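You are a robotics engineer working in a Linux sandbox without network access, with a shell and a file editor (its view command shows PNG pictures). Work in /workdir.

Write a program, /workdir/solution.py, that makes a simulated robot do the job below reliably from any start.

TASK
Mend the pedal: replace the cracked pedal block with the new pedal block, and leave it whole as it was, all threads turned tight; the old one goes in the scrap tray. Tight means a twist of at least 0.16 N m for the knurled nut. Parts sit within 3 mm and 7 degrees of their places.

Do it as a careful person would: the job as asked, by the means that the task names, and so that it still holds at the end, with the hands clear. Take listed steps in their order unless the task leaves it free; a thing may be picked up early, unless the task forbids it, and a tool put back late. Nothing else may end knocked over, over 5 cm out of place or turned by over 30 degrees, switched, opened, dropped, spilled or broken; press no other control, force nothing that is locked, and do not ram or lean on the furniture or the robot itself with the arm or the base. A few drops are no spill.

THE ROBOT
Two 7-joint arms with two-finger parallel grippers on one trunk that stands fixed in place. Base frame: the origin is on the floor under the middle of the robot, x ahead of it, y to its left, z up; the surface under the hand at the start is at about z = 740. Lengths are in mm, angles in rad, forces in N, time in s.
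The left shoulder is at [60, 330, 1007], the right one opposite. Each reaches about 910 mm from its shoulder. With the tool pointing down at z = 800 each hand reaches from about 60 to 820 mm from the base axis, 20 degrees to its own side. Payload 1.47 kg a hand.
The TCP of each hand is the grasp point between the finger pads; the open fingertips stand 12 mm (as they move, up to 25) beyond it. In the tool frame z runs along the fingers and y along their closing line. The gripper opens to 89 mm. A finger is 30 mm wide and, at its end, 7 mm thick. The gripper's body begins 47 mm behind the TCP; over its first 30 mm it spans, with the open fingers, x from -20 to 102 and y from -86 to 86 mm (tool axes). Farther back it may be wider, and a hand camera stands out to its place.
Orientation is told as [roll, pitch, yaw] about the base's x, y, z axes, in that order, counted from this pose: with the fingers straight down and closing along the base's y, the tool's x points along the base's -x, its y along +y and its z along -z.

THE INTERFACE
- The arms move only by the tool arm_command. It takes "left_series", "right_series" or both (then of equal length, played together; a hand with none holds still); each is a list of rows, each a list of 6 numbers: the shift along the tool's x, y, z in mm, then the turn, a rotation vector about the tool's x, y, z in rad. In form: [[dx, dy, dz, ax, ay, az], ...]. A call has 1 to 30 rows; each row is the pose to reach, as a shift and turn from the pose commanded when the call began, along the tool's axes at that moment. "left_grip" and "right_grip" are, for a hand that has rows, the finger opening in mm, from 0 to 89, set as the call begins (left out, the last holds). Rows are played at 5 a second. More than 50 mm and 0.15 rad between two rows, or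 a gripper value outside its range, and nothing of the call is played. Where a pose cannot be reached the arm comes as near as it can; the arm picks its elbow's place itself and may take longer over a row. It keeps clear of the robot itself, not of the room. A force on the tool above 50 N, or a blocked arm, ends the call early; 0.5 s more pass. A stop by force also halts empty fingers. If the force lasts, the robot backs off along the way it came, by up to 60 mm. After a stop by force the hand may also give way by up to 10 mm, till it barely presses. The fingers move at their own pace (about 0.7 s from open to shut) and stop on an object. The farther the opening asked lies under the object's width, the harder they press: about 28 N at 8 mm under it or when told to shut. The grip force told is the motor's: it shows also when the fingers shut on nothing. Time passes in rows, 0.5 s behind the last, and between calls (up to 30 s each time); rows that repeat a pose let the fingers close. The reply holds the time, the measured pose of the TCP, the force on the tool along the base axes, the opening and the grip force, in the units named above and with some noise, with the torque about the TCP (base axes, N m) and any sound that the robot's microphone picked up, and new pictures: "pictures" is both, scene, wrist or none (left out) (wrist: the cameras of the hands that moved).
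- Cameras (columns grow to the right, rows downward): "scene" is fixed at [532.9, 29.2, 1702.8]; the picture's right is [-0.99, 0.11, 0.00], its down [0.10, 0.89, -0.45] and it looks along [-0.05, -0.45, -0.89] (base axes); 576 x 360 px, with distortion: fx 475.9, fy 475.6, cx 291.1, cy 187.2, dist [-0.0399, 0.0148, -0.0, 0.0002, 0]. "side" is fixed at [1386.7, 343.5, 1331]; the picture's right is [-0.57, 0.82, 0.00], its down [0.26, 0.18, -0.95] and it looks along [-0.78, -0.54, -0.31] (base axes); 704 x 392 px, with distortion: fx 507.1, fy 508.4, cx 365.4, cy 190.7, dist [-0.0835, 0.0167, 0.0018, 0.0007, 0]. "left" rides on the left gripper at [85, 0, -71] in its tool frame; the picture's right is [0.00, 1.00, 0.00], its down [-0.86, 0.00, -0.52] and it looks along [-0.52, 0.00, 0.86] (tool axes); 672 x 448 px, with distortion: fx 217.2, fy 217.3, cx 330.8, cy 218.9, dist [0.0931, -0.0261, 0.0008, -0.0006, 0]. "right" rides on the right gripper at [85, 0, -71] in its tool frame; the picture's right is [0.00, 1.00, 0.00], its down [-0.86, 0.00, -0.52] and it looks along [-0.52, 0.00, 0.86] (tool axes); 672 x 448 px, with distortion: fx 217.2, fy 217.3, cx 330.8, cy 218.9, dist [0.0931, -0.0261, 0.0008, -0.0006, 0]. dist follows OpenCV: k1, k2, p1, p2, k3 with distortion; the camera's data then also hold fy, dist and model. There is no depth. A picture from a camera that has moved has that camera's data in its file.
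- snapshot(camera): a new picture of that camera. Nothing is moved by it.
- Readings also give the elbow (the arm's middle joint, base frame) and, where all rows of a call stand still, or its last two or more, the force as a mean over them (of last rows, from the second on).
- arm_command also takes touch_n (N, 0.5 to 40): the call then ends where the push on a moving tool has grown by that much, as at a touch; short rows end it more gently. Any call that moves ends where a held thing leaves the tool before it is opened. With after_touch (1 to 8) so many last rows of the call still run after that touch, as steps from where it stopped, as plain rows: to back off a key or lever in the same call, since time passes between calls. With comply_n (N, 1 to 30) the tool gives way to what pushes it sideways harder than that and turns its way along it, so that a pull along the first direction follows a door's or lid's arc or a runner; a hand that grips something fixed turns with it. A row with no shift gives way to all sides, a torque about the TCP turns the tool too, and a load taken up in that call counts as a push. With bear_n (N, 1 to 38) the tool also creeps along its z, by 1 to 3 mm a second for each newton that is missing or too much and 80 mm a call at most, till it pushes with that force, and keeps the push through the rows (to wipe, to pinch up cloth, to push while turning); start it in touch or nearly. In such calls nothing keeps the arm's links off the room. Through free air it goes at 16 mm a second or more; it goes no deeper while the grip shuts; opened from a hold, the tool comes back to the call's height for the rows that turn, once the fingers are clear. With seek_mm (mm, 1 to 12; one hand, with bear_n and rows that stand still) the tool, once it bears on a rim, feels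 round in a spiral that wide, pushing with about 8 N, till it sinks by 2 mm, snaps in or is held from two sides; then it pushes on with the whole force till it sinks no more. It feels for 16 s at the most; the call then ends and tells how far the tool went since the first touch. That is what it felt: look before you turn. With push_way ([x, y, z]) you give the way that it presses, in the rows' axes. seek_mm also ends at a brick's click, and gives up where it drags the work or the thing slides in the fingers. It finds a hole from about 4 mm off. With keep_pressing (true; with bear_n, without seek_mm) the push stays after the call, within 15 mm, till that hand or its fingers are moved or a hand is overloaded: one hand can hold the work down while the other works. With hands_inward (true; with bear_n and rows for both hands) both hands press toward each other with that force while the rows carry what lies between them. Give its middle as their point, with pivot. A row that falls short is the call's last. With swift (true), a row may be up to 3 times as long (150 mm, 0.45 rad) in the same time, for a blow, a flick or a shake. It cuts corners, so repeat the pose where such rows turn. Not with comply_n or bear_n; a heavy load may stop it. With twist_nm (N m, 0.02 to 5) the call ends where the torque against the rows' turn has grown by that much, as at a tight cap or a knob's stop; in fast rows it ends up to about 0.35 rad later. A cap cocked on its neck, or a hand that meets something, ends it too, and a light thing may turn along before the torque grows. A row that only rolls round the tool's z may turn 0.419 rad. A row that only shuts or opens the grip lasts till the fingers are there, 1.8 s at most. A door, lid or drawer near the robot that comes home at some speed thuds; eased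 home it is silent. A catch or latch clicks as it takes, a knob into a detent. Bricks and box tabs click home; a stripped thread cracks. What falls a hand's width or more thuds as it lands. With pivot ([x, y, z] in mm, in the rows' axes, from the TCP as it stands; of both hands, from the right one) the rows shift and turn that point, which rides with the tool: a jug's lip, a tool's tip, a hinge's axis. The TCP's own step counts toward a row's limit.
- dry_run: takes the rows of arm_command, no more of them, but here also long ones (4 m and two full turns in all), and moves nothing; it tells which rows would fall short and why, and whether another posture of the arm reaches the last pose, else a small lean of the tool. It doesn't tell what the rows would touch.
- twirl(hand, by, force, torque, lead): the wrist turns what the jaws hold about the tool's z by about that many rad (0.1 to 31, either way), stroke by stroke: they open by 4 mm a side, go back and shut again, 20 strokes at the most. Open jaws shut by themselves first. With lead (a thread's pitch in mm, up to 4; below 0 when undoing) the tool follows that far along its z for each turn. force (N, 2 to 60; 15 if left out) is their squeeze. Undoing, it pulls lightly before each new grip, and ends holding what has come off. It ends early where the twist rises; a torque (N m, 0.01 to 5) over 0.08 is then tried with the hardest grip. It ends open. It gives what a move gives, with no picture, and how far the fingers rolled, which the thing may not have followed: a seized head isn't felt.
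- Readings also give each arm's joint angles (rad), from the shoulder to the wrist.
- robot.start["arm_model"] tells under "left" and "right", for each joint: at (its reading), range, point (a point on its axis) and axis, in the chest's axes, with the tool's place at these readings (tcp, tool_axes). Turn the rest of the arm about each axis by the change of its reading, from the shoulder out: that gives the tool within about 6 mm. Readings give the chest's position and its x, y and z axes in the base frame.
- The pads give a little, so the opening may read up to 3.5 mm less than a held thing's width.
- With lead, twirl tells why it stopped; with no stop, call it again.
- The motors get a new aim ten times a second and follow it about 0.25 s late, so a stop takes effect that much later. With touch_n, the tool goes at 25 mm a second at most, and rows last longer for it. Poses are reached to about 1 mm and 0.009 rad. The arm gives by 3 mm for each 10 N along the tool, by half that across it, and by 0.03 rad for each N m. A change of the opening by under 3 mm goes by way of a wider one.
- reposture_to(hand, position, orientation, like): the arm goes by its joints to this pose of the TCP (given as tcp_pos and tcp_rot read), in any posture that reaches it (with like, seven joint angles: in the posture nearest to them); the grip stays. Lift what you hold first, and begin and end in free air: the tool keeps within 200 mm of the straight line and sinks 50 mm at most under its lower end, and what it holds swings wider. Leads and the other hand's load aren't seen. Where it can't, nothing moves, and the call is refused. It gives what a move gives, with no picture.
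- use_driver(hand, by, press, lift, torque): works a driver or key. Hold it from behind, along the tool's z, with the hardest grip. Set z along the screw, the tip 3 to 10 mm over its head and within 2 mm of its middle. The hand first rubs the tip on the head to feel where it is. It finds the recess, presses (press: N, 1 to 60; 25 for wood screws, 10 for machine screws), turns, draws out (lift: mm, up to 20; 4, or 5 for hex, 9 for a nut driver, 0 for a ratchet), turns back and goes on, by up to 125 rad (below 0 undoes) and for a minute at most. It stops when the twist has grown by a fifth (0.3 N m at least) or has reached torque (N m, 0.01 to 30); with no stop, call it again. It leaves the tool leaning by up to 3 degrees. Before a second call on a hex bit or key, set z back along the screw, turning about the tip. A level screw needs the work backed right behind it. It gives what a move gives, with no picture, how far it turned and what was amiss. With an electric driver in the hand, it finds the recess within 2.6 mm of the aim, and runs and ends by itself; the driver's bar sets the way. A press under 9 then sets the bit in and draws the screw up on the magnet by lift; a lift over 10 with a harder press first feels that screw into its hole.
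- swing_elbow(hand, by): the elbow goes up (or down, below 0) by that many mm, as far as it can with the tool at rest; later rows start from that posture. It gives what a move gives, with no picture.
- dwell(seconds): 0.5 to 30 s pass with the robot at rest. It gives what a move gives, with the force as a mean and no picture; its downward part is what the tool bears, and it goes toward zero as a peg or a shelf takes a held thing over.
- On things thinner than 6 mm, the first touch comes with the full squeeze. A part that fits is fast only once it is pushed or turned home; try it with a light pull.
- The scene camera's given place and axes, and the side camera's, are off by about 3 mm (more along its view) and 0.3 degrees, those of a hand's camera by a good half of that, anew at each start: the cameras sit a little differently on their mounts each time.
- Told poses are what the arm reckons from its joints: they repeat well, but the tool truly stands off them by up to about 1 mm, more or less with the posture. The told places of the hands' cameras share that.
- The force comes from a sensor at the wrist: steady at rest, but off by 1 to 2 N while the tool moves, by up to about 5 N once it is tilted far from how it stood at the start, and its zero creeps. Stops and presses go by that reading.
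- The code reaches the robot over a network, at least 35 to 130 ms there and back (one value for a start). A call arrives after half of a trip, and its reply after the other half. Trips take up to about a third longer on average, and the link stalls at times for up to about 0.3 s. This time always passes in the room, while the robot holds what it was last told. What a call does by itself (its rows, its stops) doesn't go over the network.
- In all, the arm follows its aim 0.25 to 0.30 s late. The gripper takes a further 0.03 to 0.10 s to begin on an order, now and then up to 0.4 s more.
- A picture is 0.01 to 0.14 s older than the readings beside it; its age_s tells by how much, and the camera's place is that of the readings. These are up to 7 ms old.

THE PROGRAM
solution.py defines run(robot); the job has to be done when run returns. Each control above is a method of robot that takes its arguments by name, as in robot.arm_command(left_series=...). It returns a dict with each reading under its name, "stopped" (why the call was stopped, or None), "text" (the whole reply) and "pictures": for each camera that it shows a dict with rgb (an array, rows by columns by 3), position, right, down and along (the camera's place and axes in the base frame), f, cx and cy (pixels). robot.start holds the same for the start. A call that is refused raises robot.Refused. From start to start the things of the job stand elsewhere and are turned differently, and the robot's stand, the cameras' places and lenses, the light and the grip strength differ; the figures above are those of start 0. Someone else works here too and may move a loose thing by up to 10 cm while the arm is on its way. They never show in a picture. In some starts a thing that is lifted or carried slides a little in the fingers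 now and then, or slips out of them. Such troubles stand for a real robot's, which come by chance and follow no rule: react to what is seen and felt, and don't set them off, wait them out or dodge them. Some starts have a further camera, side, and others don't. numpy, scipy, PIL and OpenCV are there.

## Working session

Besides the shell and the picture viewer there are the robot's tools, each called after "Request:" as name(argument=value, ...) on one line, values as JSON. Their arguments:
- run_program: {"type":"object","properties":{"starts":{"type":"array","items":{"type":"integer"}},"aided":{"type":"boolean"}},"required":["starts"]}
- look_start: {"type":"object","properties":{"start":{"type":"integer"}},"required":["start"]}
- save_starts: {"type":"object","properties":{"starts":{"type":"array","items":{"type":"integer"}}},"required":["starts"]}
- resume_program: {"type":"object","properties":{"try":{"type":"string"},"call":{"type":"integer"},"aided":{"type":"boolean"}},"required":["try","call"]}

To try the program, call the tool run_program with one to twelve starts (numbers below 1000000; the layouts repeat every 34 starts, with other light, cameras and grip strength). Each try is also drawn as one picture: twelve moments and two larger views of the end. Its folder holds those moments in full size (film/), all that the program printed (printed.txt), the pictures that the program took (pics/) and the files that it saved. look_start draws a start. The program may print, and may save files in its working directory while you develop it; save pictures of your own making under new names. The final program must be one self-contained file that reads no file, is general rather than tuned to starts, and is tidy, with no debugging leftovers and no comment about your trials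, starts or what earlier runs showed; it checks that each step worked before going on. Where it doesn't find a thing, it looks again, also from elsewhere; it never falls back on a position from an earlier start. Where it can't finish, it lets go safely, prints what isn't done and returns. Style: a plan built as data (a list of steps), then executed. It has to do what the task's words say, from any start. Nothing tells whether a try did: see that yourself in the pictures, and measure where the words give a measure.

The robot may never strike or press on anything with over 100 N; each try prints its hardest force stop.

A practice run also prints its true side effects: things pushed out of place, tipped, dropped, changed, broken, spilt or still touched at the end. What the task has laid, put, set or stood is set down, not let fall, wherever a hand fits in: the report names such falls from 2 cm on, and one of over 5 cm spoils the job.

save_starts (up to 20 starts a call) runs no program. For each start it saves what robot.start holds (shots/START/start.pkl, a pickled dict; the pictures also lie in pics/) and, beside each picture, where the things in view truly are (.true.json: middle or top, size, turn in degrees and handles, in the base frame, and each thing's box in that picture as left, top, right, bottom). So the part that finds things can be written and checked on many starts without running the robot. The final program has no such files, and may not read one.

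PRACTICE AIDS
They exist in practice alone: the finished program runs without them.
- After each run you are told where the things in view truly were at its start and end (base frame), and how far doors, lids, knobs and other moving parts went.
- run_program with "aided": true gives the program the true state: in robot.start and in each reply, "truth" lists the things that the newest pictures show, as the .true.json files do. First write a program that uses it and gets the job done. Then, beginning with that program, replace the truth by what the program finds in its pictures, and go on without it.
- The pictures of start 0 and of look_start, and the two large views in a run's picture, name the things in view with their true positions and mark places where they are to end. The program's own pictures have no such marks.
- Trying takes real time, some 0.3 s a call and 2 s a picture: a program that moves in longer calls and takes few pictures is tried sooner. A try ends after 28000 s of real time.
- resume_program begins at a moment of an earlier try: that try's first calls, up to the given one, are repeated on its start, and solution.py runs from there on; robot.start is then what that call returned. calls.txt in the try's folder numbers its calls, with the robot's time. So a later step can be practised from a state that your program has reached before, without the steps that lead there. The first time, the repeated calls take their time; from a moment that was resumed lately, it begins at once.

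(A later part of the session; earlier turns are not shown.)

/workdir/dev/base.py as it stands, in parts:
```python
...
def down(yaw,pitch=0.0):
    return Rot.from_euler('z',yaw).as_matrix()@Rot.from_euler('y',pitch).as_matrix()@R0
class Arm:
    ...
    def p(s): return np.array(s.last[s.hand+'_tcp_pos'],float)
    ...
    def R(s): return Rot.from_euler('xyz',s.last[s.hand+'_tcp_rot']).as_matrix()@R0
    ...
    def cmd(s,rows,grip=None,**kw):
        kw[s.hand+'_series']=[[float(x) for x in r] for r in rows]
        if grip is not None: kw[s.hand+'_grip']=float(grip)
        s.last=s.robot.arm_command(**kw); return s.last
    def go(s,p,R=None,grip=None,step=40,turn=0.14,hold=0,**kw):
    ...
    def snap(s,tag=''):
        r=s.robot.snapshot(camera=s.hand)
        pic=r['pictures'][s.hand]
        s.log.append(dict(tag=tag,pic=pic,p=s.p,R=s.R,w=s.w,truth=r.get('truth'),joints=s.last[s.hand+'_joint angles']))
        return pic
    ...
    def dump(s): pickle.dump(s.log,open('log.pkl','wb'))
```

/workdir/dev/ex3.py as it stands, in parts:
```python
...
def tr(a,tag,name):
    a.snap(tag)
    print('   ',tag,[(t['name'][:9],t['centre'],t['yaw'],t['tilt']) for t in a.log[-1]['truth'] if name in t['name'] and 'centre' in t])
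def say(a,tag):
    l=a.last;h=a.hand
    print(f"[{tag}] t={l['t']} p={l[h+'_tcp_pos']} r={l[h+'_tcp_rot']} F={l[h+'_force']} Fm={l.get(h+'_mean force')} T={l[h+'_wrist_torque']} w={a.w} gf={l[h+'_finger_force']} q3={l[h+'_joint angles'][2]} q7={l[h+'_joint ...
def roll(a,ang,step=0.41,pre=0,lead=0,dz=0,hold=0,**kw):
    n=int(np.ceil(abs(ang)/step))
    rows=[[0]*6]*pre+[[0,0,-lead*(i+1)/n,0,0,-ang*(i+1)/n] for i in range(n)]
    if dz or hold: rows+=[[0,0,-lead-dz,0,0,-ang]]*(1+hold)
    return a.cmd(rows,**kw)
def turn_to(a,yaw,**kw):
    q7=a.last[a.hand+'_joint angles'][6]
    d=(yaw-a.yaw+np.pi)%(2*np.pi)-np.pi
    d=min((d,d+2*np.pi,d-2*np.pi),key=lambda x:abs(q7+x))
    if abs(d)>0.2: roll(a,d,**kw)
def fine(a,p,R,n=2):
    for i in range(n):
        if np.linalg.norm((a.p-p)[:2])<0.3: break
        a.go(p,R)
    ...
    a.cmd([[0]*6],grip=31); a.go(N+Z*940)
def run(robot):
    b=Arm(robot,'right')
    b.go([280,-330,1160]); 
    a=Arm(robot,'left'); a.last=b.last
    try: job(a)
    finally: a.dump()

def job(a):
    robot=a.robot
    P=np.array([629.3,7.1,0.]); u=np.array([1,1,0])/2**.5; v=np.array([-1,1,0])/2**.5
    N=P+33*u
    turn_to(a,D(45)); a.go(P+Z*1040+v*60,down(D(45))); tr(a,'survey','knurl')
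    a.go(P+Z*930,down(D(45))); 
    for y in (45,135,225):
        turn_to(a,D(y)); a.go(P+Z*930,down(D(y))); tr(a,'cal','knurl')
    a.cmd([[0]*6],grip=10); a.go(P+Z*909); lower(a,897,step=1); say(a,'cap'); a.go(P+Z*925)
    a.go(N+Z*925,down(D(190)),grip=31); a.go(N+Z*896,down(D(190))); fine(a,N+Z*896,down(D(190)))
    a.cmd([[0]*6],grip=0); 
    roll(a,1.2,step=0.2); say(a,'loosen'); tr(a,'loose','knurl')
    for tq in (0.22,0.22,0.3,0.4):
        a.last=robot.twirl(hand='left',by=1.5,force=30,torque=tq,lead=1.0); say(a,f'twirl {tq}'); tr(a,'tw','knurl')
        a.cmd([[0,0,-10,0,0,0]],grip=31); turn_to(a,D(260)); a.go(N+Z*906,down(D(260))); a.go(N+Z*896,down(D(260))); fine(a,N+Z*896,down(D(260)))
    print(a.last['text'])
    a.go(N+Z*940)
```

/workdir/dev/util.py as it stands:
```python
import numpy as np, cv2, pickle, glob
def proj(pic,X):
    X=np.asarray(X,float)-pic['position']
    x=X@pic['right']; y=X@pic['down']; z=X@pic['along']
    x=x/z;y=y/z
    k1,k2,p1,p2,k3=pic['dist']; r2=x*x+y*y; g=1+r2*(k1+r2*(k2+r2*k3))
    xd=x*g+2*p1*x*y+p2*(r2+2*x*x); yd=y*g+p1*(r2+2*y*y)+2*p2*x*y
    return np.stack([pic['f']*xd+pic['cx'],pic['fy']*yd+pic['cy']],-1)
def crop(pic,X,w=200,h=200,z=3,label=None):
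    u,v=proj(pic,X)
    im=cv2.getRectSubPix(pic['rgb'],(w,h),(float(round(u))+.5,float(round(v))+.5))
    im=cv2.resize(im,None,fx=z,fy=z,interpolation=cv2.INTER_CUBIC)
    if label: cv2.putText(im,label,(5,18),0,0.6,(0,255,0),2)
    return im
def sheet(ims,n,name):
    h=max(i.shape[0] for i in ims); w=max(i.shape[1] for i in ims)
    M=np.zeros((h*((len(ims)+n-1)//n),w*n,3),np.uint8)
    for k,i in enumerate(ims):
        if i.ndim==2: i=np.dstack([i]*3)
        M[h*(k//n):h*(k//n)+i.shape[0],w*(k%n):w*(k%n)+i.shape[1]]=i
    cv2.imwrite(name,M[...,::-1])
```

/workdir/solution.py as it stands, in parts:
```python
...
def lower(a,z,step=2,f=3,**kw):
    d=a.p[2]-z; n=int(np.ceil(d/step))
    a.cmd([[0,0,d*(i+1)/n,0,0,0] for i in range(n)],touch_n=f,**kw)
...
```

```bash
cd /workdir; cat $(ls -d runs/* | tail -1)/printed.txt | grep -v -E '^(left|right|chest)' | sed -e 's/ stop=None {}//; s/Fm=None //; s/\.0,/,/g; s/\.0\]/]/g; s/knurled n/nut/g' | cut -c1-420; cd dev; python3 -c "
from util import *
L=pickle.load(open('../runs/008_start5/log.pkl','rb'))
print([(i,l['tag']) for i,l in enumerate(L)])
"
```

```text
    survey [('nut', [653, 30, 874], -135, 0), ('nut', [606, -16, 874], -135, 0)]
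    cal [('nut', [653, 30, 874], -135, 0), ('nut', [606, -16, 874], -135, 0)]
    cal [('nut', [653, 30, 874], -135, 0), ('nut', [606, -16, 874], -135, 0)]
    cal [('nut', [653, 30, 874], -135, 0), ('nut', [606, -16, 874], -135, 0)]
[cap] t=19.3 p=[629.5, 7.2, 902.1] r=[-0.004, 0, -2.36] F=[0.2, -0.1, 0.5] T=[0, -0.01, 0] w=9.2 gf=0.8 q3=-1.054 q7=0.927 stop=stopped in row 11 (left hand): the force on the tool changed by as much as was asked; the commanded pose now lies on the row's line, as far along as the tool got {'stopped in row 11 (left hand)': "the force on the tool changed by as much as was asked; the commanded pose now lies on the row's
[loosen] t=26.4 p=[653, 30.4, 896.4] r=[-0.002, -0.002, -1.766] F=[-0.1, 0, 0.1] T=[-0.02, -0.03, 0.03] w=22.5 gf=28.4 q3=-1.089 q7=1.471
    loose [('nut', [653, 30, 874], -66, 0), ('nut', [606, -16, 874], -135, 0)]
[twirl 0.22] t=33.2 p=[653.5, 32.1, 895.8] r=[-0.007, 0.001, 3.018] F=[1.9, 1.8, -1] Fm=[1.64, 1.39, -0.83] T=[0.04, -0.09, 0.01] w=33.5 gf=0.0 q3=-0.525 q7=0.159 stop=None {'fingers rolled': 1.501, 'strokes': 2}
    tw [('nut', [653, 30, 874], -144, 0), ('nut', [606, -16, 874], -135, 0)]
[twirl 0.22] t=51.6 p=[653, 31.2, 896.5] r=[0, 0, -2.023] F=[-0.1, -0.1, -0.2] Fm=[-0.21, -0.12, -0.09] T=[0.01, -0.03, 0] w=32.8 gf=0.1 q3=-0.702 q7=1.337 stop=the twist at the wrist rose to the torque asked for {'fingers rolled': 0.175, 'strokes': 2}
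    tw [('nut', [653, 30, 874], -159, 0), ('nut', [606, -16, 874], -135, 0)]
[twirl 0.3] t=65.7 p=[652.9, 32, 895.3] r=[-0.005, 0, 3.035] F=[2.6, 2.1, -1.5] Fm=[2.03, 1.73, -1.1] T=[0.02, -0.14, 0.03] w=34.0 gf=0.1 q3=-0.19 q7=0.295 stop=None {'fingers rolled': 1.501, 'strokes': 2}
    tw [('nut', [653, 30, 874], -160, 0), ('nut', [606, -16, 874], -135, 0)]
[twirl 0.4] t=79.8 p=[654.2, 31.5, 895.2] r=[-0.002, 0.007, 3.034] F=[1.8, 1.8, -0.3] Fm=[0.92, 1.26, -0.11] T=[0.02, -0.09, 0.02] w=34.0 gf=0.1 q3=-0.045 q7=0.344 stop=None {'fingers rolled': 1.501, 'strokes': 2}
    tw [('nut', [653, 30, 874], -161, 0), ('nut', [606, -16, 874], -135, 0)]
t: 86.0
[(0, 'nut in hand'), (1, 'low'), (2, 'released'), (3, 'lies'), (4, 'lies'), (5, 'nut in hand'), (6, 'low'), (7, 'released'), (8, 'lies'), (9, 'lies'), (10, 'far'), (11, 'near'), (12, 'around'), (13, 'gripped'), (14, 'held'), (15, 'low'), (16, 'released'), (17, 'lies'), (18, 'lies'), (19, 'far'), (20, 'near'), (21, 'around'), (22, 'gripped'), (23, 'held'), (24, 'low'), (25, 'released'), (26, 'lies'), (27, 'lies'), (28, 'far'), (29, 'near'), (30, 'around'), (31, 'gripped'), (32, 'held'), (33, 'over rod'), (34, 'over rod'), (35, 'rod'), (36, 'down'), (37, 'placed'), (38, 'far'), (39, 'near'), (40, 'around'), (41, 'gripped'), (42, 'held'), (43, 'over studs'), (44, 'over studs'), (45, 'plate down'), (46, 'placed'), (47, 'far'), (48, 'near'), (49, 'around'), (50, 'gripped'), (51, 'held'), (52, 'over stud'), (53, 'over stud'), (54, 'on stud'), (55, 'first'), (56, 'seated'), (57, 'tight'), (58, 'far'), (59, 'near'), (60, 'around'), (61, 'gripped'), (62, 'held'), (63, 'over stud'), (64, 'over stud'), (65, 'on stud'), (66, 'first'), (67, 'seated'), (68, 'tight'), (69, 'end')]
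```

```bash
cd /workdir; grep -n -E '26\.[0-9] s' runs/009_start31/calls.txt; python3 - <<'E'
s=open('dev/ex3.py').read()
s=s[:s.index('def run(robot)')].replace("('left','right','chest')","('left','right','chest','stopped')").replace("stop={l['stopped']}","stop={str(l['stopped'])[:70]}")
open('dev/exlib.py','w').write(s)
s+='''
def run(robot):
    a=Arm(robot,'left')
    P=np.array([629.3,7.1,0.]); u=np.array([1,1,0])/2**.5; v=np.array([-1,1,0])/2**.5
    N=P+33*u
    def reset(y=270):
        a.cmd([[0]*6],grip=31);a.cmd([[0,0,-10,0,0,0]]); turn_to(a,D(y)); a.go(N+Z*906,down(D(y))); a.go(N+Z*896,down(D(y))); fine(a,N+Z*896,down(D(y))); a.cmd([[0]*6],grip=0)
    roll(a,-0.8,step=0.2); say(a,'pre'); tr(a,'','knurl')
    reset()
    for th in (0.04,0.07,0.1,0.13,0.16,0.2,0.25,0.3):
        y0=a.yaw
        roll(a,-0.6,step=0.03,twist_nm=th); say(a,f'twist {th}'); print('   rolled',np.degrees(a.yaw-y0)); tr(a,'','knurl')
        T=[]
        for i in range(5):
            T.append(robot.snapshot(camera='left').get('left_wrist_torque')) if 0 else None
        a.last=robot.dwell(seconds=0.5); T.append(a.last['left_wrist_torque'][2]); a.last=robot.dwell(seconds=0.5); T.append(a.last['left_wrist_torque'][2]); print('   T',T)
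        if th>=0.16: reset()
        else: a.cmd([[0]*6],grip=27); a.cmd([[0]*6],grip=0)
    reset(200)
    for th in (0.05,0.1,0.15,0.2):
        y0=a.yaw
        roll(a,0.3,step=0.02,twist_nm=th); say(a,f'untwist {th}'); print('   rolled',np.degrees(a.yaw-y0)); tr(a,'','knurl')
        a.cmd([[0]*6],grip=27); a.cmd([[0]*6],grip=0)
'''
open('dev/ex4.py','w').write(s)
E
cat dev/base.py dev/ex4.py > solution.py
```

```text
22:22 26.4 s arm_command
23:23 26.4 s snapshot
```

Request:
resume_program(try="009_start31", call=23, aided=true)

```text
start 31: the program ran to its end; ended at 140 s after 102 calls; force stops 0; side effects: pedal nut is still touched; picture: runs/010_start31/film.png
truly, at the start (base frame, mm): pedal block middle [653.0, 30.0, 826.0], turned -135.0 degrees; pedal block middle [554.0, -38.0, 776.0], turned 7.0 degrees; pedal barrel middle [629.0, 7.0, 825.0], turned -135.0 degrees; pedal end plate middle [629.0, 7.0, 870.0], turned -135.0 degrees; knurled nut middle [653.0, 30.0, 874.0], turned -135.0 degrees; knurled nut middle [606.0, -16.0, 874.0], turned -135.0 degrees; cracked pedal block middle [606.0, -16.0, 826.0], turned -135.0 degrees; scrap tray top [484.0, -95.0, 744.0], turned -135.0 degrees; scrap tray middle [484.0, -95.0, 755.0], turned -135.0 degrees
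truly, at the end (base frame, mm): pedal block middle [653.0, 30.0, 826.0], turned -135.0 degrees; pedal block middle [554.0, -38.0, 776.0], turned 7.0 degrees; pedal barrel middle [629.0, 7.0, 825.0], turned -135.0 degrees; pedal end plate middle [629.0, 7.0, 870.0], turned -135.0 degrees; knurled nut middle [653.0, 30.0, 874.0], turned -157.0 degrees; knurled nut middle [606.0, -16.0, 874.0], turned -135.0 degrees; cracked pedal block middle [606.0, -16.0, 826.0], turned -135.0 degrees; scrap tray top [484.0, -95.0, 744.0], turned -135.0 degrees; leaflet middle [729.0, -146.0, 873.0], turned -137.0 degrees; scrap tray middle [484.0, -95.0, 755.0], turned -135.0 degrees; rubber pad middle [847.0, 239.0, 755.0], turned -135.0 degrees; saddle washer middle [803.0, 284.0, 758.0], turned -135.0 degrees; nose spacer middle [936.0, 150.0, 771.0], turned -135.0 degrees; saddle wing nut middle [758.0, 328.0, 760.0], turned -45.0 degrees; rubber pad middle [892.0, 284.0, 755.0], turned -135.0 degrees; spring cup middle [937.0, 240.0, 754.0], turned -135.0 degrees
=[0.002, -0.005, -1.901] F=[-0.2, 0.2, -0.1] Fm=None T=[-0.04, -0.01, -0.04] w=21.5 gf=27.4 q3=-1.021 q7=1.353 stop=stopped in row 12 (left hand): the torque grew by the amount asked; th {}
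   rolled -18.90760723931717
     [('knurled n', [653.0, 30.0, 874.0], -153.0, 0), ('knurled n', [606.0, -16.0, 874.0], -135.0, 0)]
   T [-0.05, -0.04]
[twist 0.25] t=93.3 p=[652.8, 30.8, 895.7] r=[0.002, -0.002, -1.978] F=[0.3, 0.9, -0.1] Fm=None T=[-0.01, 0.03, -0.06] w=22.0 gf=27.7 q3=-1.012 q7=1.281 stop=stopped in row 15 (left hand): the torque grew by the amount asked; th {}
   rolled -23.605861159389914
     [('knurled n', [653.0, 30.0, 874.0], -156.0, 0), ('knurled n', [606.0, -16.0, 874.0], -135.0, 0)]
   T [-0.02, 0.03]
[twist 0.3] t=108.8 p=[653.0, 30.6, 896.0] r=[0.002, -0.002, -2.052] F=[0.7, 0.1, 0.1] Fm=None T=[-0.01, -0.03, -0.03] w=22.0 gf=27.8 q3=-0.997 q7=1.21 stop=stopped in row 17 (left hand): the torque grew by the amount asked; th {}
   rolled -27.788453063844933
     [('knurled n', [653.0, 30.0, 874.0], -158.0, 0), ('knurled n', [606.0, -16.0, 874.0], -135.0, 0)]
   T [0.02, 0.02]
[untwist 0.05] t=124.7 p=[652.8, 30.6, 896.2] r=[0.005, 0.003, -2.793] F=[0.4, -0.3, 0.0] Fm=None T=[0.07, 0.01, 0.11] w=22.5 gf=27.9 q3=-0.871 q7=0.508 stop=stopped in row 2 (left hand): the torque grew by the amount asked; the {}
   rolled 0.3437746770784815
     [('knurled n', [653.0, 30.0, 874.0], -158.0, 0), ('knurled n', [606.0, -16.0, 874.0], -135.0, 0)]
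[untwist 0.1] t=127.7 p=[652.8, 30.6, 896.2] r=[0.004, 0.003, -2.791] F=[0.0, 0.0, -0.2] Fm=None T=[0.04, 0.0, -0.07] w=22.5 gf=27.3 q3=-0.867 q7=0.511 stop=stopped in row 2 (left hand): the torque grew by the amount asked; the {}
   rolled 0.17188733853925348
     [('knurled n', [653.0, 30.0, 874.0], -158.0, 0), ('knurled n', [606.0, -16.0, 874.0], -135.0, 0)]
[untwist 0.15] t=130.9 p=[652.8, 30.6, 896.2] r=[0.003, 0.003, -2.771] F=[-0.4, 0.0, 0.3] Fm=None T=[-0.01, 0.01, 0.15] w=22.5 gf=27.8 q3=-0.869 q7=0.532 stop=stopped in row 3 (left hand): the torque grew by the amount asked; the {}
   rolled 1.1459155902616476
     [('knurled n', [653.0, 30.0, 874.0], -158.0, 0), ('knurled n', [606.0, -16.0, 874.0], -135.0, 0)]
[untwist 0.2] t=137.6 p=[652.5, 30.3, 896.2] r=[0.002, 0.003, -2.478] F=[-0.4, 0.0, 0.4] Fm=None T=[-0.02, 0.02, -0.11] w=21.5 gf=28.6 q3=-0.899 q7=0.817 stop=None {}
   rolled 16.787663397333105
     [('knurled n', [653.0, 30.0, 874.0], -157.0, 0), ('knurled n', [606.0, -16.0, 874.0], -135.0, 0)]
```

```bash
cd /workdir; cat $(ls -d runs/* | tail -1)/printed.txt | grep -v -E '^(left|right|chest)' | sed -e "s/ stop=None {}//; s/Fm=None //; s/\.0,/,/g; s/\.0\]/]/g; s/knurled n/nut/g; s/, ('nut', .606.*//; s/q3=.*q7=[^ ]*//" | cut -c1-220
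```

```text
[pre] t=27.9 p=[652.8, 30.4, 896.2] r=[-0.002, 0, -2.567] F=[-0.4, 0.1, 0.3] T=[0.01, 0.02, 0.01] w=22.5 gf=28.5 
     [('nut', [653, 30, 874], -112, 0)
[twist 0.04] t=38.2 p=[652.7, 30.4, 896] r=[-0.003, 0, -1.747] F=[-0.9, 0.4, 0.3] T=[0.01, -0.08, -0.02] w=22.0 gf=27.8  stop=stopped in row 8 (left hand): the torque grew by the amount asked; the {}
   rolled -10.026761414789409
     [('nut', [653, 30, 874], -119, 0)
   T [-0.01, -0.02]
[twist 0.07] t=47.2 p=[652.7, 30.4, 895.9] r=[-0.002, 0.002, -2.078] F=[0.1, -0.1, 0.1] T=[0, 0, -0.06] w=22.0 gf=27.8  stop=stopped in row 12 (left hand): the torque grew by the amount asked; th {}
   rolled -18.964903018830235
     [('nut', [653, 30, 874], -137, 0)
   T [-0.03, -0.02]
[twist 0.1] t=53.8 p=[652.6, 30.3, 895.9] r=[-0.002, 0.004, -2.185] F=[-0.1, -0.1, 0] T=[0.05, -0.02, -0.06] w=21.5 gf=27.9  stop=stopped in row 5 (left hand): the torque grew by the amount asked; the {}
   rolled -6.1306484078998205
     [('nut', [653, 30, 874], -142, 0)
   T [-0.01, -0.03]
[twist 0.13] t=60.4 p=[652.7, 30.4, 896] r=[-0.002, 0.004, -2.283] F=[0.4, 0, 0.1] T=[0.01, -0.02, -0.08] w=21.5 gf=27.9  stop=stopped in row 4 (left hand): the torque grew by the amount asked; the {}
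   rolled -5.6722821717951355
     [('nut', [653, 30, 874], -147, 0)
   T [-0.02, -0.02]
[twist 0.16] t=66.3 p=[652.6, 30.3, 896] r=[0, 0.005, -2.353] F=[-0.2, 0.5, 0.5] T=[-0.03, 0.02, -0.09] w=21.5 gf=28.1  stop=stopped in row 3 (left hand): the torque grew by the amount asked; the {}
   rolled -4.125296124941931
     [('nut', [653, 30, 874], -150, 0)
   T [-0.05, -0.01]
[twist 0.2] t=78.7 p=[652.6, 30.1, 896.5] r=[0.002, -0.005, -1.901] F=[-0.2, 0.2, -0.1] T=[-0.04, -0.01, -0.04] w=21.5 gf=27.4  stop=stopped in row 12 (left hand): the torque grew by the amount asked; th {}
   rolled -18.90760723931717
     [('nut', [653, 30, 874], -153, 0)
   T [-0.05, -0.04]
[twist 0.25] t=93.3 p=[652.8, 30.8, 895.7] r=[0.002, -0.002, -1.978] F=[0.3, 0.9, -0.1] T=[-0.01, 0.03, -0.06] w=22.0 gf=27.7  stop=stopped in row 15 (left hand): the torque grew by the amount asked; th {}
   rolled -23.605861159389914
     [('nut', [653, 30, 874], -156, 0)
   T [-0.02, 0.03]
[twist 0.3] t=108.8 p=[653, 30.6, 896] r=[0.002, -0.002, -2.052] F=[0.7, 0.1, 0.1] T=[-0.01, -0.03, -0.03] w=22.0 gf=27.8  stop=stopped in row 17 (left hand): the torque grew by the amount asked; th {}
   rolled -27.788453063844933
     [('nut', [653, 30, 874], -158, 0)
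   T [0.02, 0.02]
[untwist 0.05] t=124.7 p=[652.8, 30.6, 896.2] r=[0.005, 0.003, -2.793] F=[0.4, -0.3, 0] T=[0.07, 0.01, 0.11] w=22.5 gf=27.9  stop=stopped in row 2 (left hand): the torque grew by the amount asked; the {}
   rolled 0.3437746770784815
     [('nut', [653, 30, 874], -158, 0)
[untwist 0.1] t=127.7 p=[652.8, 30.6, 896.2] r=[0.004, 0.003, -2.791] F=[0, 0, -0.2] T=[0.04, 0, -0.07] w=22.5 gf=27.3  stop=stopped in row 2 (left hand): the torque grew by the amount asked; the {}
   rolled 0.17188733853925348
     [('nut', [653, 30, 874], -158, 0)
[untwist 0.15] t=130.9 p=[652.8, 30.6, 896.2] r=[0.003, 0.003, -2.771] F=[-0.4, 0, 0.3] T=[-0.01, 0.01, 0.15] w=22.5 gf=27.8  stop=stopped in row 3 (left hand): the torque grew by the amount asked; the {}
   rolled 1.1459155902616476
     [('nut', [653, 30, 874], -158, 0)
[untwist 0.2] t=137.6 p=[652.5, 30.3, 896.2] r=[0.002, 0.003, -2.478] F=[-0.4, 0, 0.4] T=[-0.02, 0.02, -0.11] w=21.5 gf=28.6 
   rolled 16.787663397333105
     [('nut', [653, 30, 874], -157, 0)
```

```bash
cd /workdir/dev; python3 -c "
from util import *
L=pickle.load(open('../runs/008_start5/log.pkl','rb'))
ims=[]
for i in (3,13,14,17,20,22,26,29,32,34,37,42,44,46,48,53):
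    l=L[i]; ims.append(crop(l['pic'],l['p']+l['R']@[0,0,45],200,200,2,str(i)+l['tag']))
sheet(ims,4,'a.png')
L=pickle.load(open('../runs/009_start31/log.pkl','rb'))
sheet([l['pic']['rgb'] for l in L[:4]],2,'b.png')
"
```

```text
(no output)
```

View /workdir/dev/a.png

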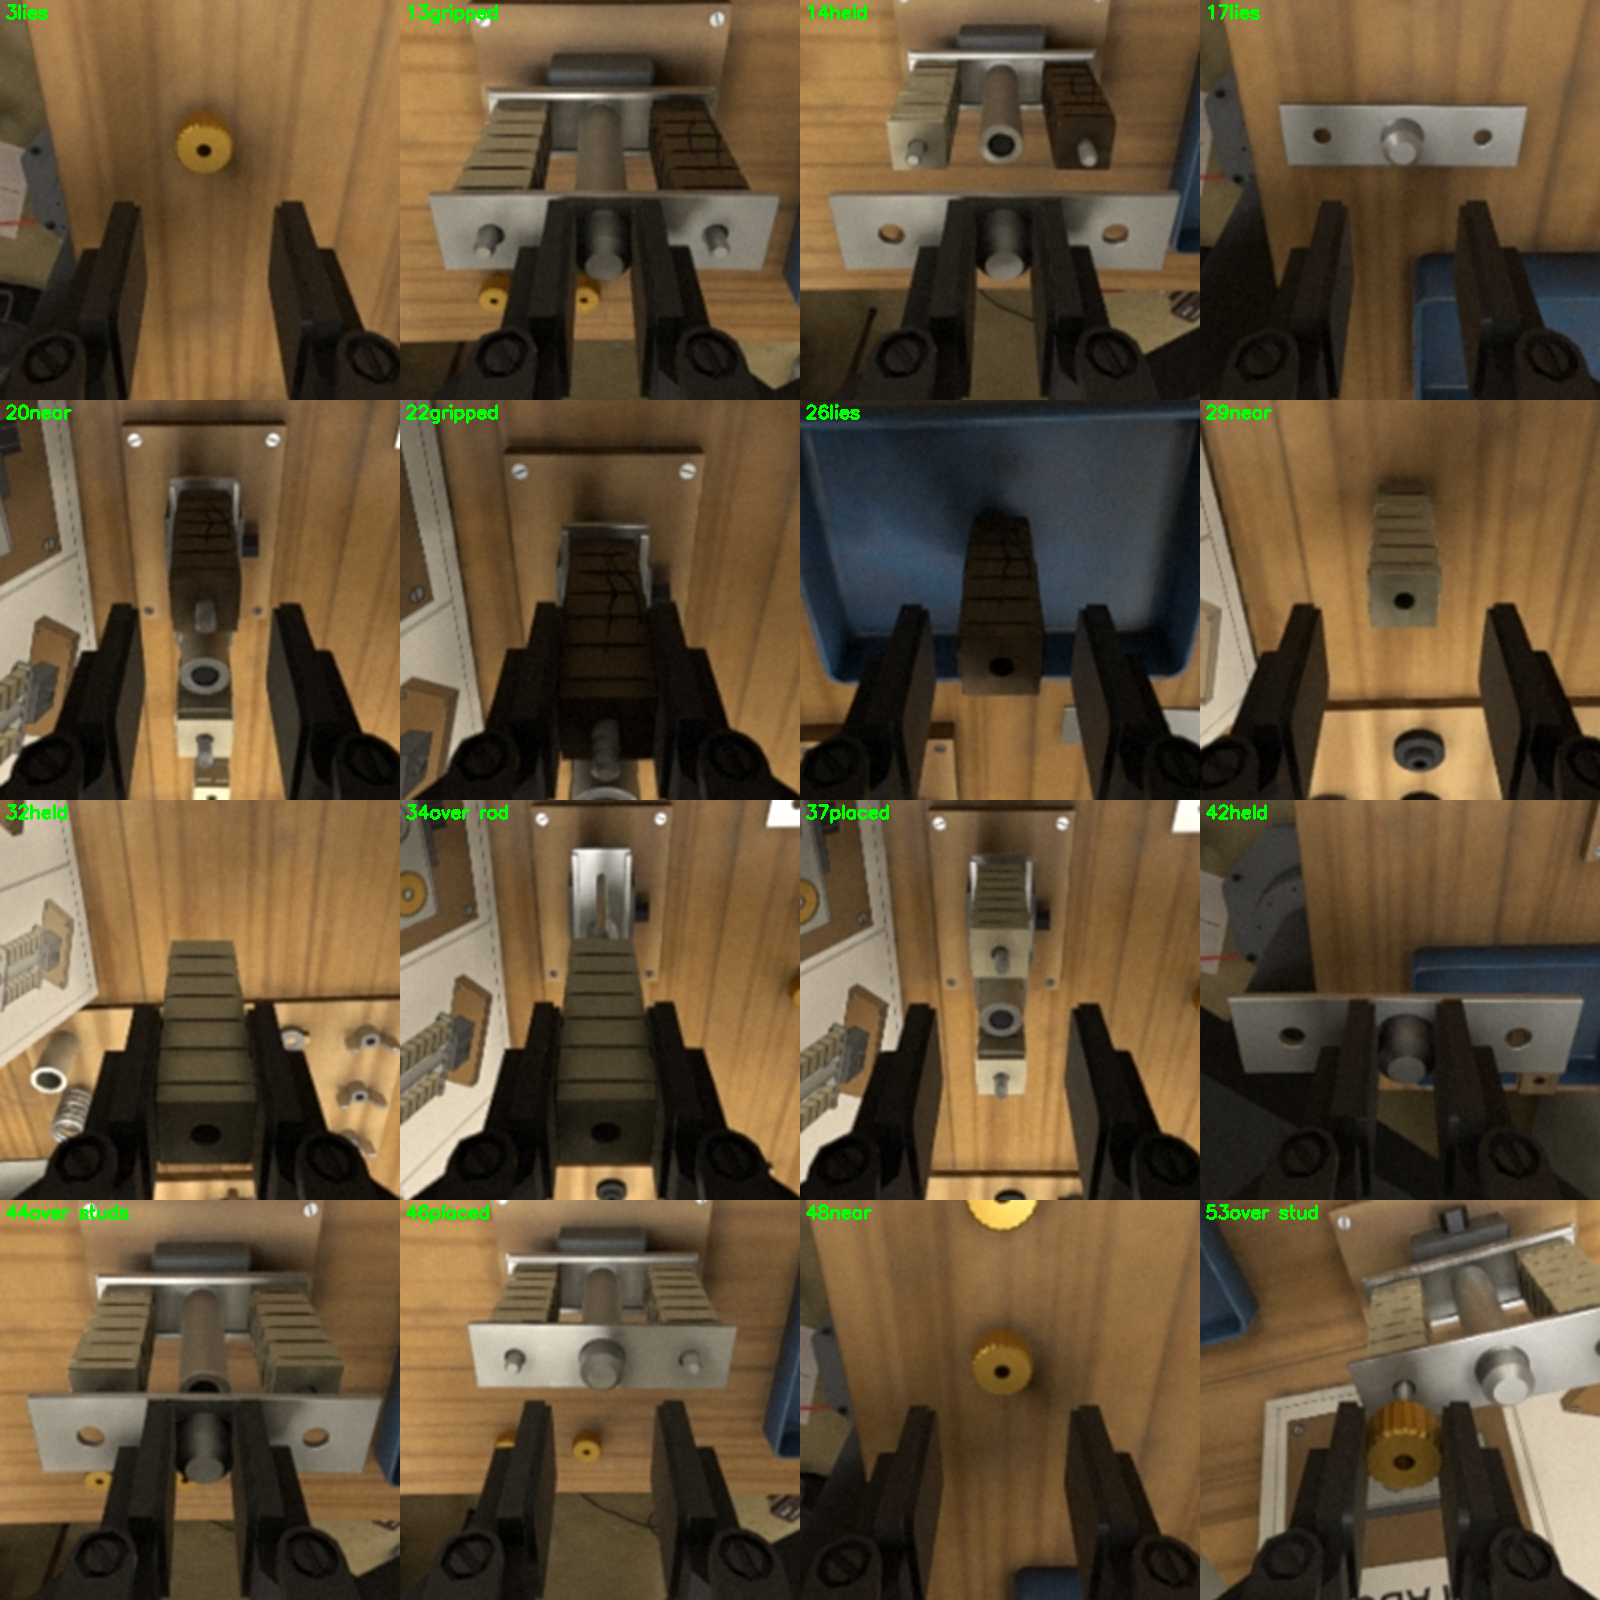

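View /workdir/dev/b.png

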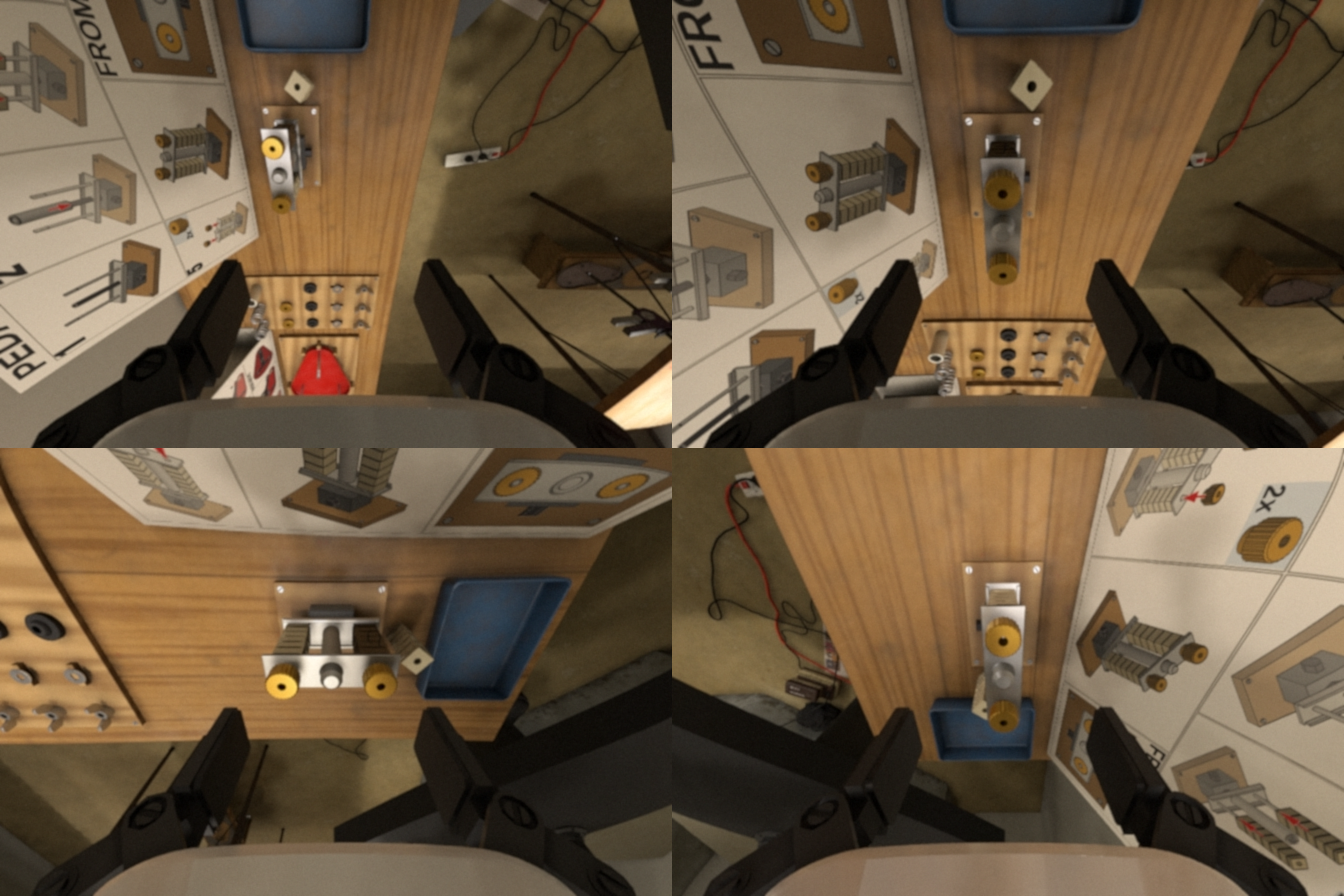

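```bash
cd /workdir/dev; cat >> util.py <<'E'
import json
def load_start(s):
    d=pickle.load(open(f'/workdir/shots/{s}/start.pkl','rb'))
    T={}
    for f in glob.glob(f'/workdir/shots/{s}/pics/*.true.json'):
        for t in json.load(open(f))['things']:
            if 'centre' in t: T[(t['name'],tuple(t['centre']))]=t
    T=list(T.values())
    g=lambda n:[t for t in T if t['name']==n]
    tr=dict(pedal=np.mean([t['centre'] for t in g('knurled nut')],0),cracked=g('cracked pedal block')[0]['centre'],yaw=np.radians(g('pedal end plate')[0]['yaw']),
      new=[t for t in g('pedal block') if t['centre'][2]<800][0],tray=g('scrap tray')[0],leaflet=(g('leaflet') or [None])[0])
    return d,tr
E
python3 -c "
from util import *
ims=[]
for s in range(34):
    d,t=load_start(s)
    h='right' if t['pedal'][1]<-200 else 'left'
    ims.append(crop(d['pictures'][h],t['pedal']-[0,0,40],130,110,2,str(s)))
    u=np.array([np.cos(t['yaw']),np.sin(t['yaw']),0])*-1; v=np.array([-u[1],u[0],0])
    f=lambda x:np.round([(np.array(x)-t['pedal'])@u,(np.array(x)-t['pedal'])@v])
    print(s,'new',f(t['new']['centre']),'tray',f(t['tray']['centre']),'leaf',f(t['leaflet']['centre']) if t['leaflet'] else None, [(p['f'],p['rgb'].shape[:2]) for p in d['pictures'].values()][::3])
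sheet(ims,6,'a.png')
"
```

```text
0 new [167.  49.] tray [-148.   81.] leaf [   8. -178.] [(475.9, (360, 576)), (507.1, (392, 704))]
1 new [106. -53.] tray [  6. 128.] leaf None [(475.9, (360, 576)), (503.4, (392, 704))]
2 new [183. -29.] tray [-134.   96.] leaf [  21. -175.] [(475.9, (360, 576)), (507.1, (392, 704))]
3 new [239.  83.] tray [-160.   88.] leaf [  40. -190.] [(475.9, (360, 576)), (408.2, (392, 704))]
4 new [ 91. 118.] tray [-170.   56.] leaf None [(448.9, (360, 576)), (483.7, (392, 704))]
5 new [158.   5.] tray [-177.   68.] leaf [  60. -170.] [(465.4, (360, 576)), (507.1, (392, 704))]
6 new [138. -37.] tray [-198.   63.] leaf None [(475.9, (360, 576)), (507.1, (392, 704))]
7 new [-49. -61.] tray [-125.   73.] leaf [ -18. -195.] [(475.9, (360, 576)), (507.1, (392, 704))]
8 new [-130.   -9.] tray [-172.  105.] leaf [ -15. -165.] [(475.9, (360, 576)), (507.1, (392, 704))]
9 new [123.  79.] tray [-155.   81.] leaf None [(475.9, (360, 576)), (471.8, (392, 704))]
10 new [144. -10.] tray [-145.   98.] leaf [  23. -186.] [(475.9, (360, 576)), (507.1, (392, 704))]
11 new [79. 30.] tray [-166.   86.] leaf [  58. -187.] [(475.9, (360, 576)), (507.1, (392, 704))]
12 new [  2. -59.] tray [-179.    7.] leaf [  32. -202.] [(475.9, (360, 576)), (507.1, (392, 704))]
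13 new [98. 81.] tray [-133.   45.] leaf [ -14. -170.] [(475.9, (360, 576)), (507.1, (392, 704))]
14 new [203. -14.] tray [-155.  104.] leaf [ -35. -193.] [(452.4, (360, 576)), (507.1, (392, 704))]
15 new [136. -44.] tray [-194.  104.] leaf [ -37. -190.] [(475.9, (360, 576)), (507.1, (392, 704))]
16 new [159.  37.] tray [-153.   28.] leaf None [(475.9, (360, 576)), (486.0, (392, 704))]
17 new [ 58. 168.] tray [-158.   -3.] leaf None [(475.9, (360, 576)), (497.4, (392, 704))]
18 new [-48. 107.] tray [-175.   18.] leaf None [(475.9, (360, 576)), (507.1, (392, 704))]
19 new [ 94. 115.] tray [-160.   98.] leaf [  39. -170.] [(475.9, (360, 576)), (507.1, (392, 704))]
20 new [ 19. 123.] tray [-120.   96.] leaf [ -16. -196.] [(433.9, (360, 576)), (507.1, (392, 704))]
21 new [31. 84.] tray [-143.   56.] leaf None [(475.9, (360, 576)), (490.9, (392, 704))]
22 new [109.  19.] tray [-173.  103.] leaf [  -1. -162.] [(475.9, (360, 576)), (507.1, (392, 704))]
23 new [108. -57.] tray [  3. 100.] leaf None [(475.2, (360, 576)), (498.6, (392, 704))]
24 new [171.  37.] tray [-153.   39.] leaf [  -7. -182.] [(475.9, (360, 576)), (507.1, (392, 704))]
25 new [221. 173.] tray [-168.   49.] leaf [  41. -183.] [(449.6, (360, 576)), (440.2, (392, 704))]
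26 new [84. 66.] tray [-173.  107.] leaf None [(421.9, (360, 576)), (475.9, (392, 704))]
27 new [98. 78.] tray [-173.   48.] leaf [  -1. -192.] [(464.6, (360, 576)), (507.1, (392, 704))]
28 new [115.  20.] tray [-151.   62.] leaf None [(475.9, (360, 576)), (507.1, (392, 704))]
29 new [122.  78.] tray [-146.  103.] leaf [  11. -199.] [(475.9, (360, 576)), (507.1, (392, 704))]
30 new [111. 122.] tray [-134.   37.] leaf [ -22. -171.] [(466.3, (360, 576)), (457.2, (392, 704))]
31 new [-85.  22.] tray [-175.   31.] leaf None [(475.9, (360, 576)), (476.1, (392, 704))]
32 new [-12. 132.] tray [-183.   41.] leaf [  49. -180.] [(475.9, (360, 576)), (460.3, (392, 704))]
33 new [ 42. 109.] tray [-176.   82.] leaf None [(398.9, (360, 576)), (449.9, (392, 704))]
```

View /workdir/dev/a.png

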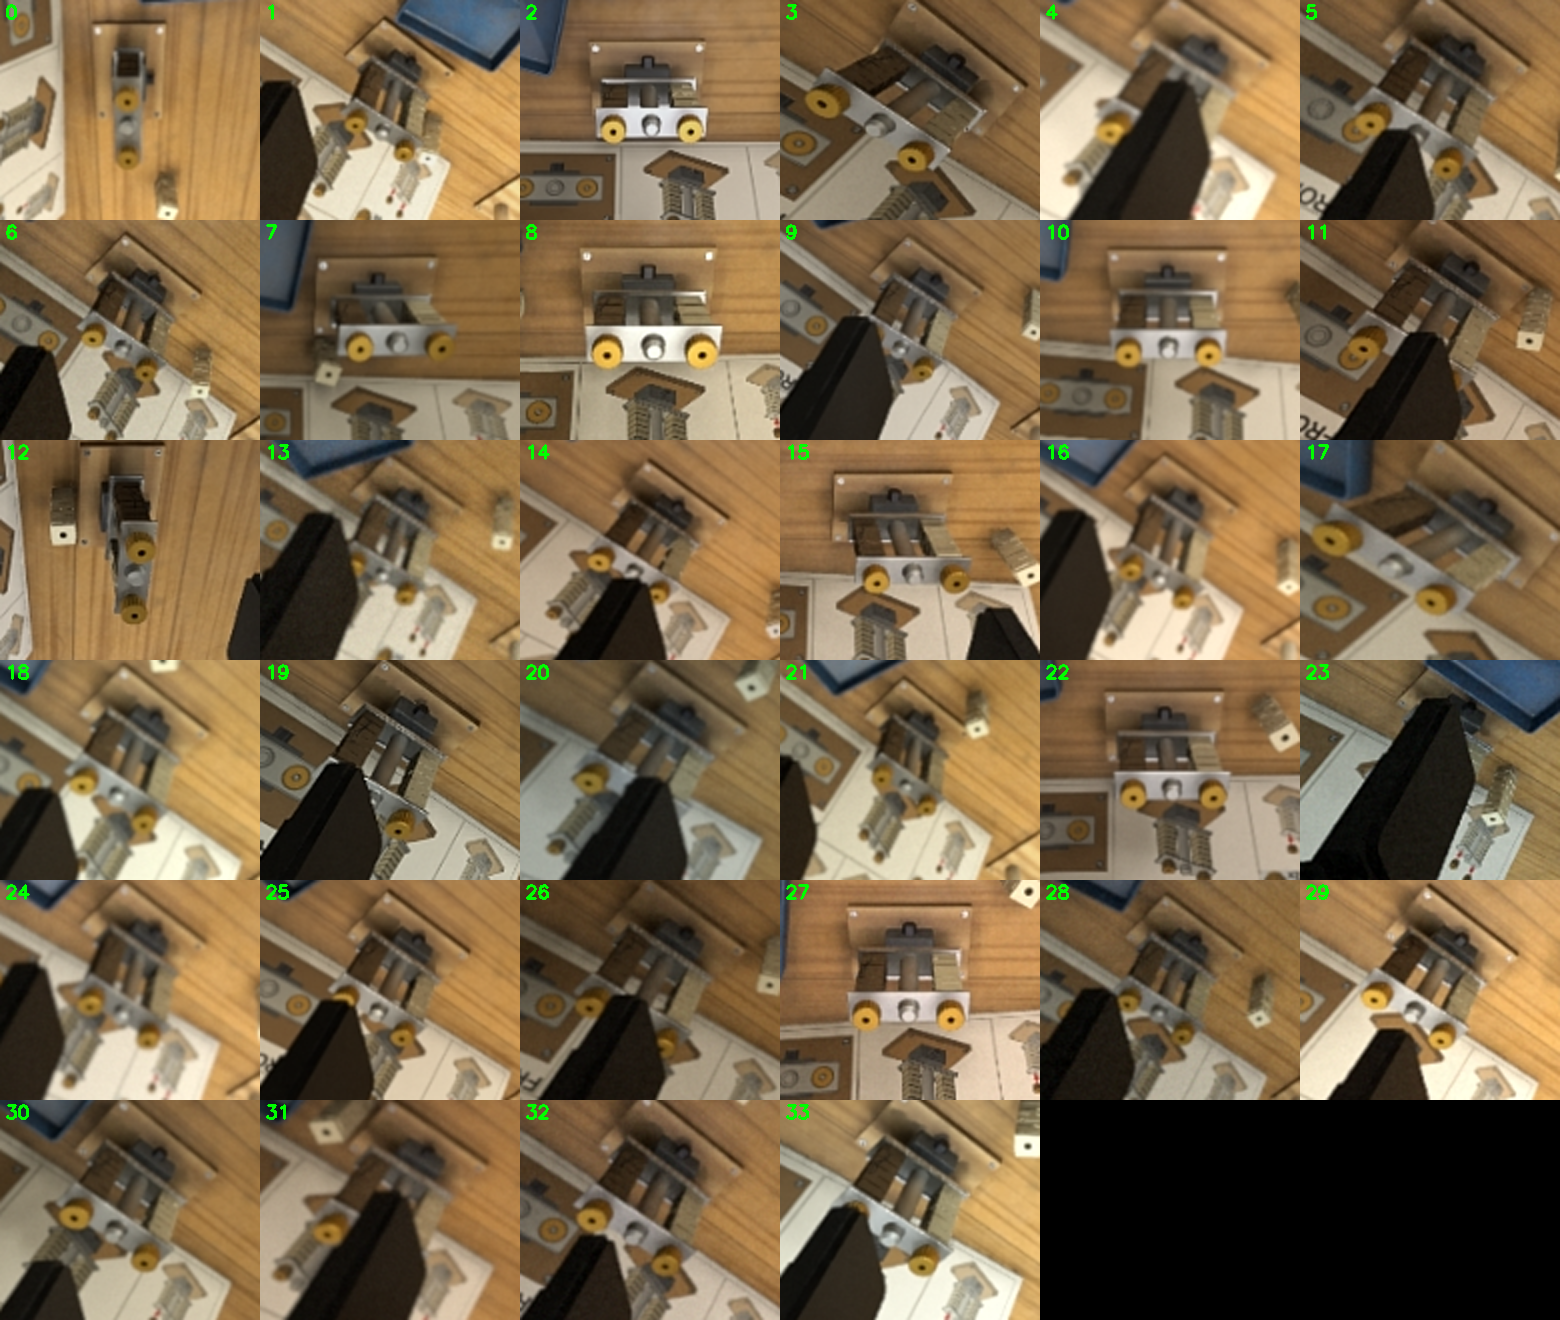

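```bash
cd /workdir; cat > dev/ex5.py <<'E'
def wrap(x): return (x+np.pi)%(2*np.pi)-np.pi
def turn_to(a,yaw,**kw):
    sg=1 if a.hand=='left' else -1
    q7=a.last[a.hand+'_joint angles'][6]*sg
    d=wrap(yaw-a.yaw)
    d=min((d,d+2*np.pi,d-2*np.pi),key=lambda x:abs(q7+x))
    if abs(d)>0.2: roll(a,d,**kw)
def newblock(T):
    c=[t for t in T if t['name']=='pedal block' and t['foot_top_z'][0]!=790]
    return c[0] if c else None
def rel(a,tag):
    a.snap(tag); b=newblock(a.log[-1]['truth'])
    if b: print(f"  {tag} t={a.last['t']} block {b['centre']} yaw {b['yaw']} tilt {b['tilt']} in tool {np.round(a.R.T@(np.array(b['centre'])-a.p),1)} w={a.w} stop={a.last['stopped']}")
    else: print('  ',tag,'not seen',a.w,a.last['stopped'])
    return b
def run(robot):
    T=robot.start['truth']
    P=np.mean([t['centre'] for t in T if t['name']=='knurled nut'],0)*[1,1,0]
    py=D([t for t in T if t['name']=='pedal end plate'][0]['yaw'])+np.pi
    u=np.array([np.cos(py),np.sin(py),0]); v=np.cross(Z,u)
    hand='right' if P[1]<-200 else 'left'; sg=1 if hand=='left' else -1
    b=Arm(robot,'left' if hand=='right' else 'right'); b.go([280,-330*sg,1160])
    a=Arm(robot,hand); a.last=b.last
    try: job(a,T,P,py,u,v,sg)
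    finally: a.dump()
def job(a,T,P,py,u,v,sg):
    B=newblock(T); print('start',B)
    tray=[t for t in T if t['name']=='scrap tray' and 'centre' in t][0]; print(tray)
    turn_to(a,py+np.pi/2); a.go(P+Z*1040+v*30,down(py+np.pi/2)); rel(a,'survey')
    a.go(P+Z*935)
    for y in (90,0,180):
        turn_to(a,py+D(y)); a.go(P+Z*935,down(py+D(y))); rel(a,'cal')
    a.go(P+Z*909,grip=10); lower(a,897,step=1); say(a,'cap'); a.go(P+Z*960,grip=50)
    for k in range(3):
        S=np.array(B['centre'])*[1,1,0]
        head=np.arctan2(S[1]-330*sg,S[0]-60)
        def cost(y):
            cam=S-90*np.array([np.cos(y),np.sin(y),0])-P
            return 100*(abs(cam@u)<85 and abs(cam@v)<55)+100*(cam@v<-70)+abs(wrap(y-head-np.pi))
        yaw=min([D(B['yaw']+90*i) for i in range(4)],key=cost); R=down(yaw)
        a.go(a.p*[1,1,0]+Z*960); turn_to(a,yaw); a.go(S+Z*960,R); B=rel(a,'far') or B
        if np.linalg.norm(np.array(B['centre'])[:2]-S[:2])>2: continue
        a.go(S+Z*860,R); B=rel(a,'near') or B
        if np.linalg.norm(np.array(B['centre'])[:2]-S[:2])>2: continue
        break
    a.go(S+Z*807,R); rel(a,'around'); a.cmd([[0]*6],grip=0); say(a,'grip'); rel(a,'gripped')
    a.go(S+Z*965,R); rel(a,'lifted')
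    turn_to(a,py); a.go(P-33*u+Z*965,down(py)); rel(a,'over rod')
    a.last=a.robot.dwell(seconds=3); rel(a,'over rod')
    a.go(np.array(tray['centre'])*[1,1,0]+Z*965); rel(a,'over tray')
    turn_to(a,yaw); a.go(S+Z*965,R); rel(a,'back')
    a.go(S+Z*830,R); lower(a,800); a.cmd([[0]*6],grip=44); a.go(S+Z*930); rel(a,'put')
    print([t for t in a.log[-1]['truth'] if 'tray' in t['name']])
E
cat dev/base.py dev/exlib.py dev/ex5.py > solution.py
```

```text
(no output)
```

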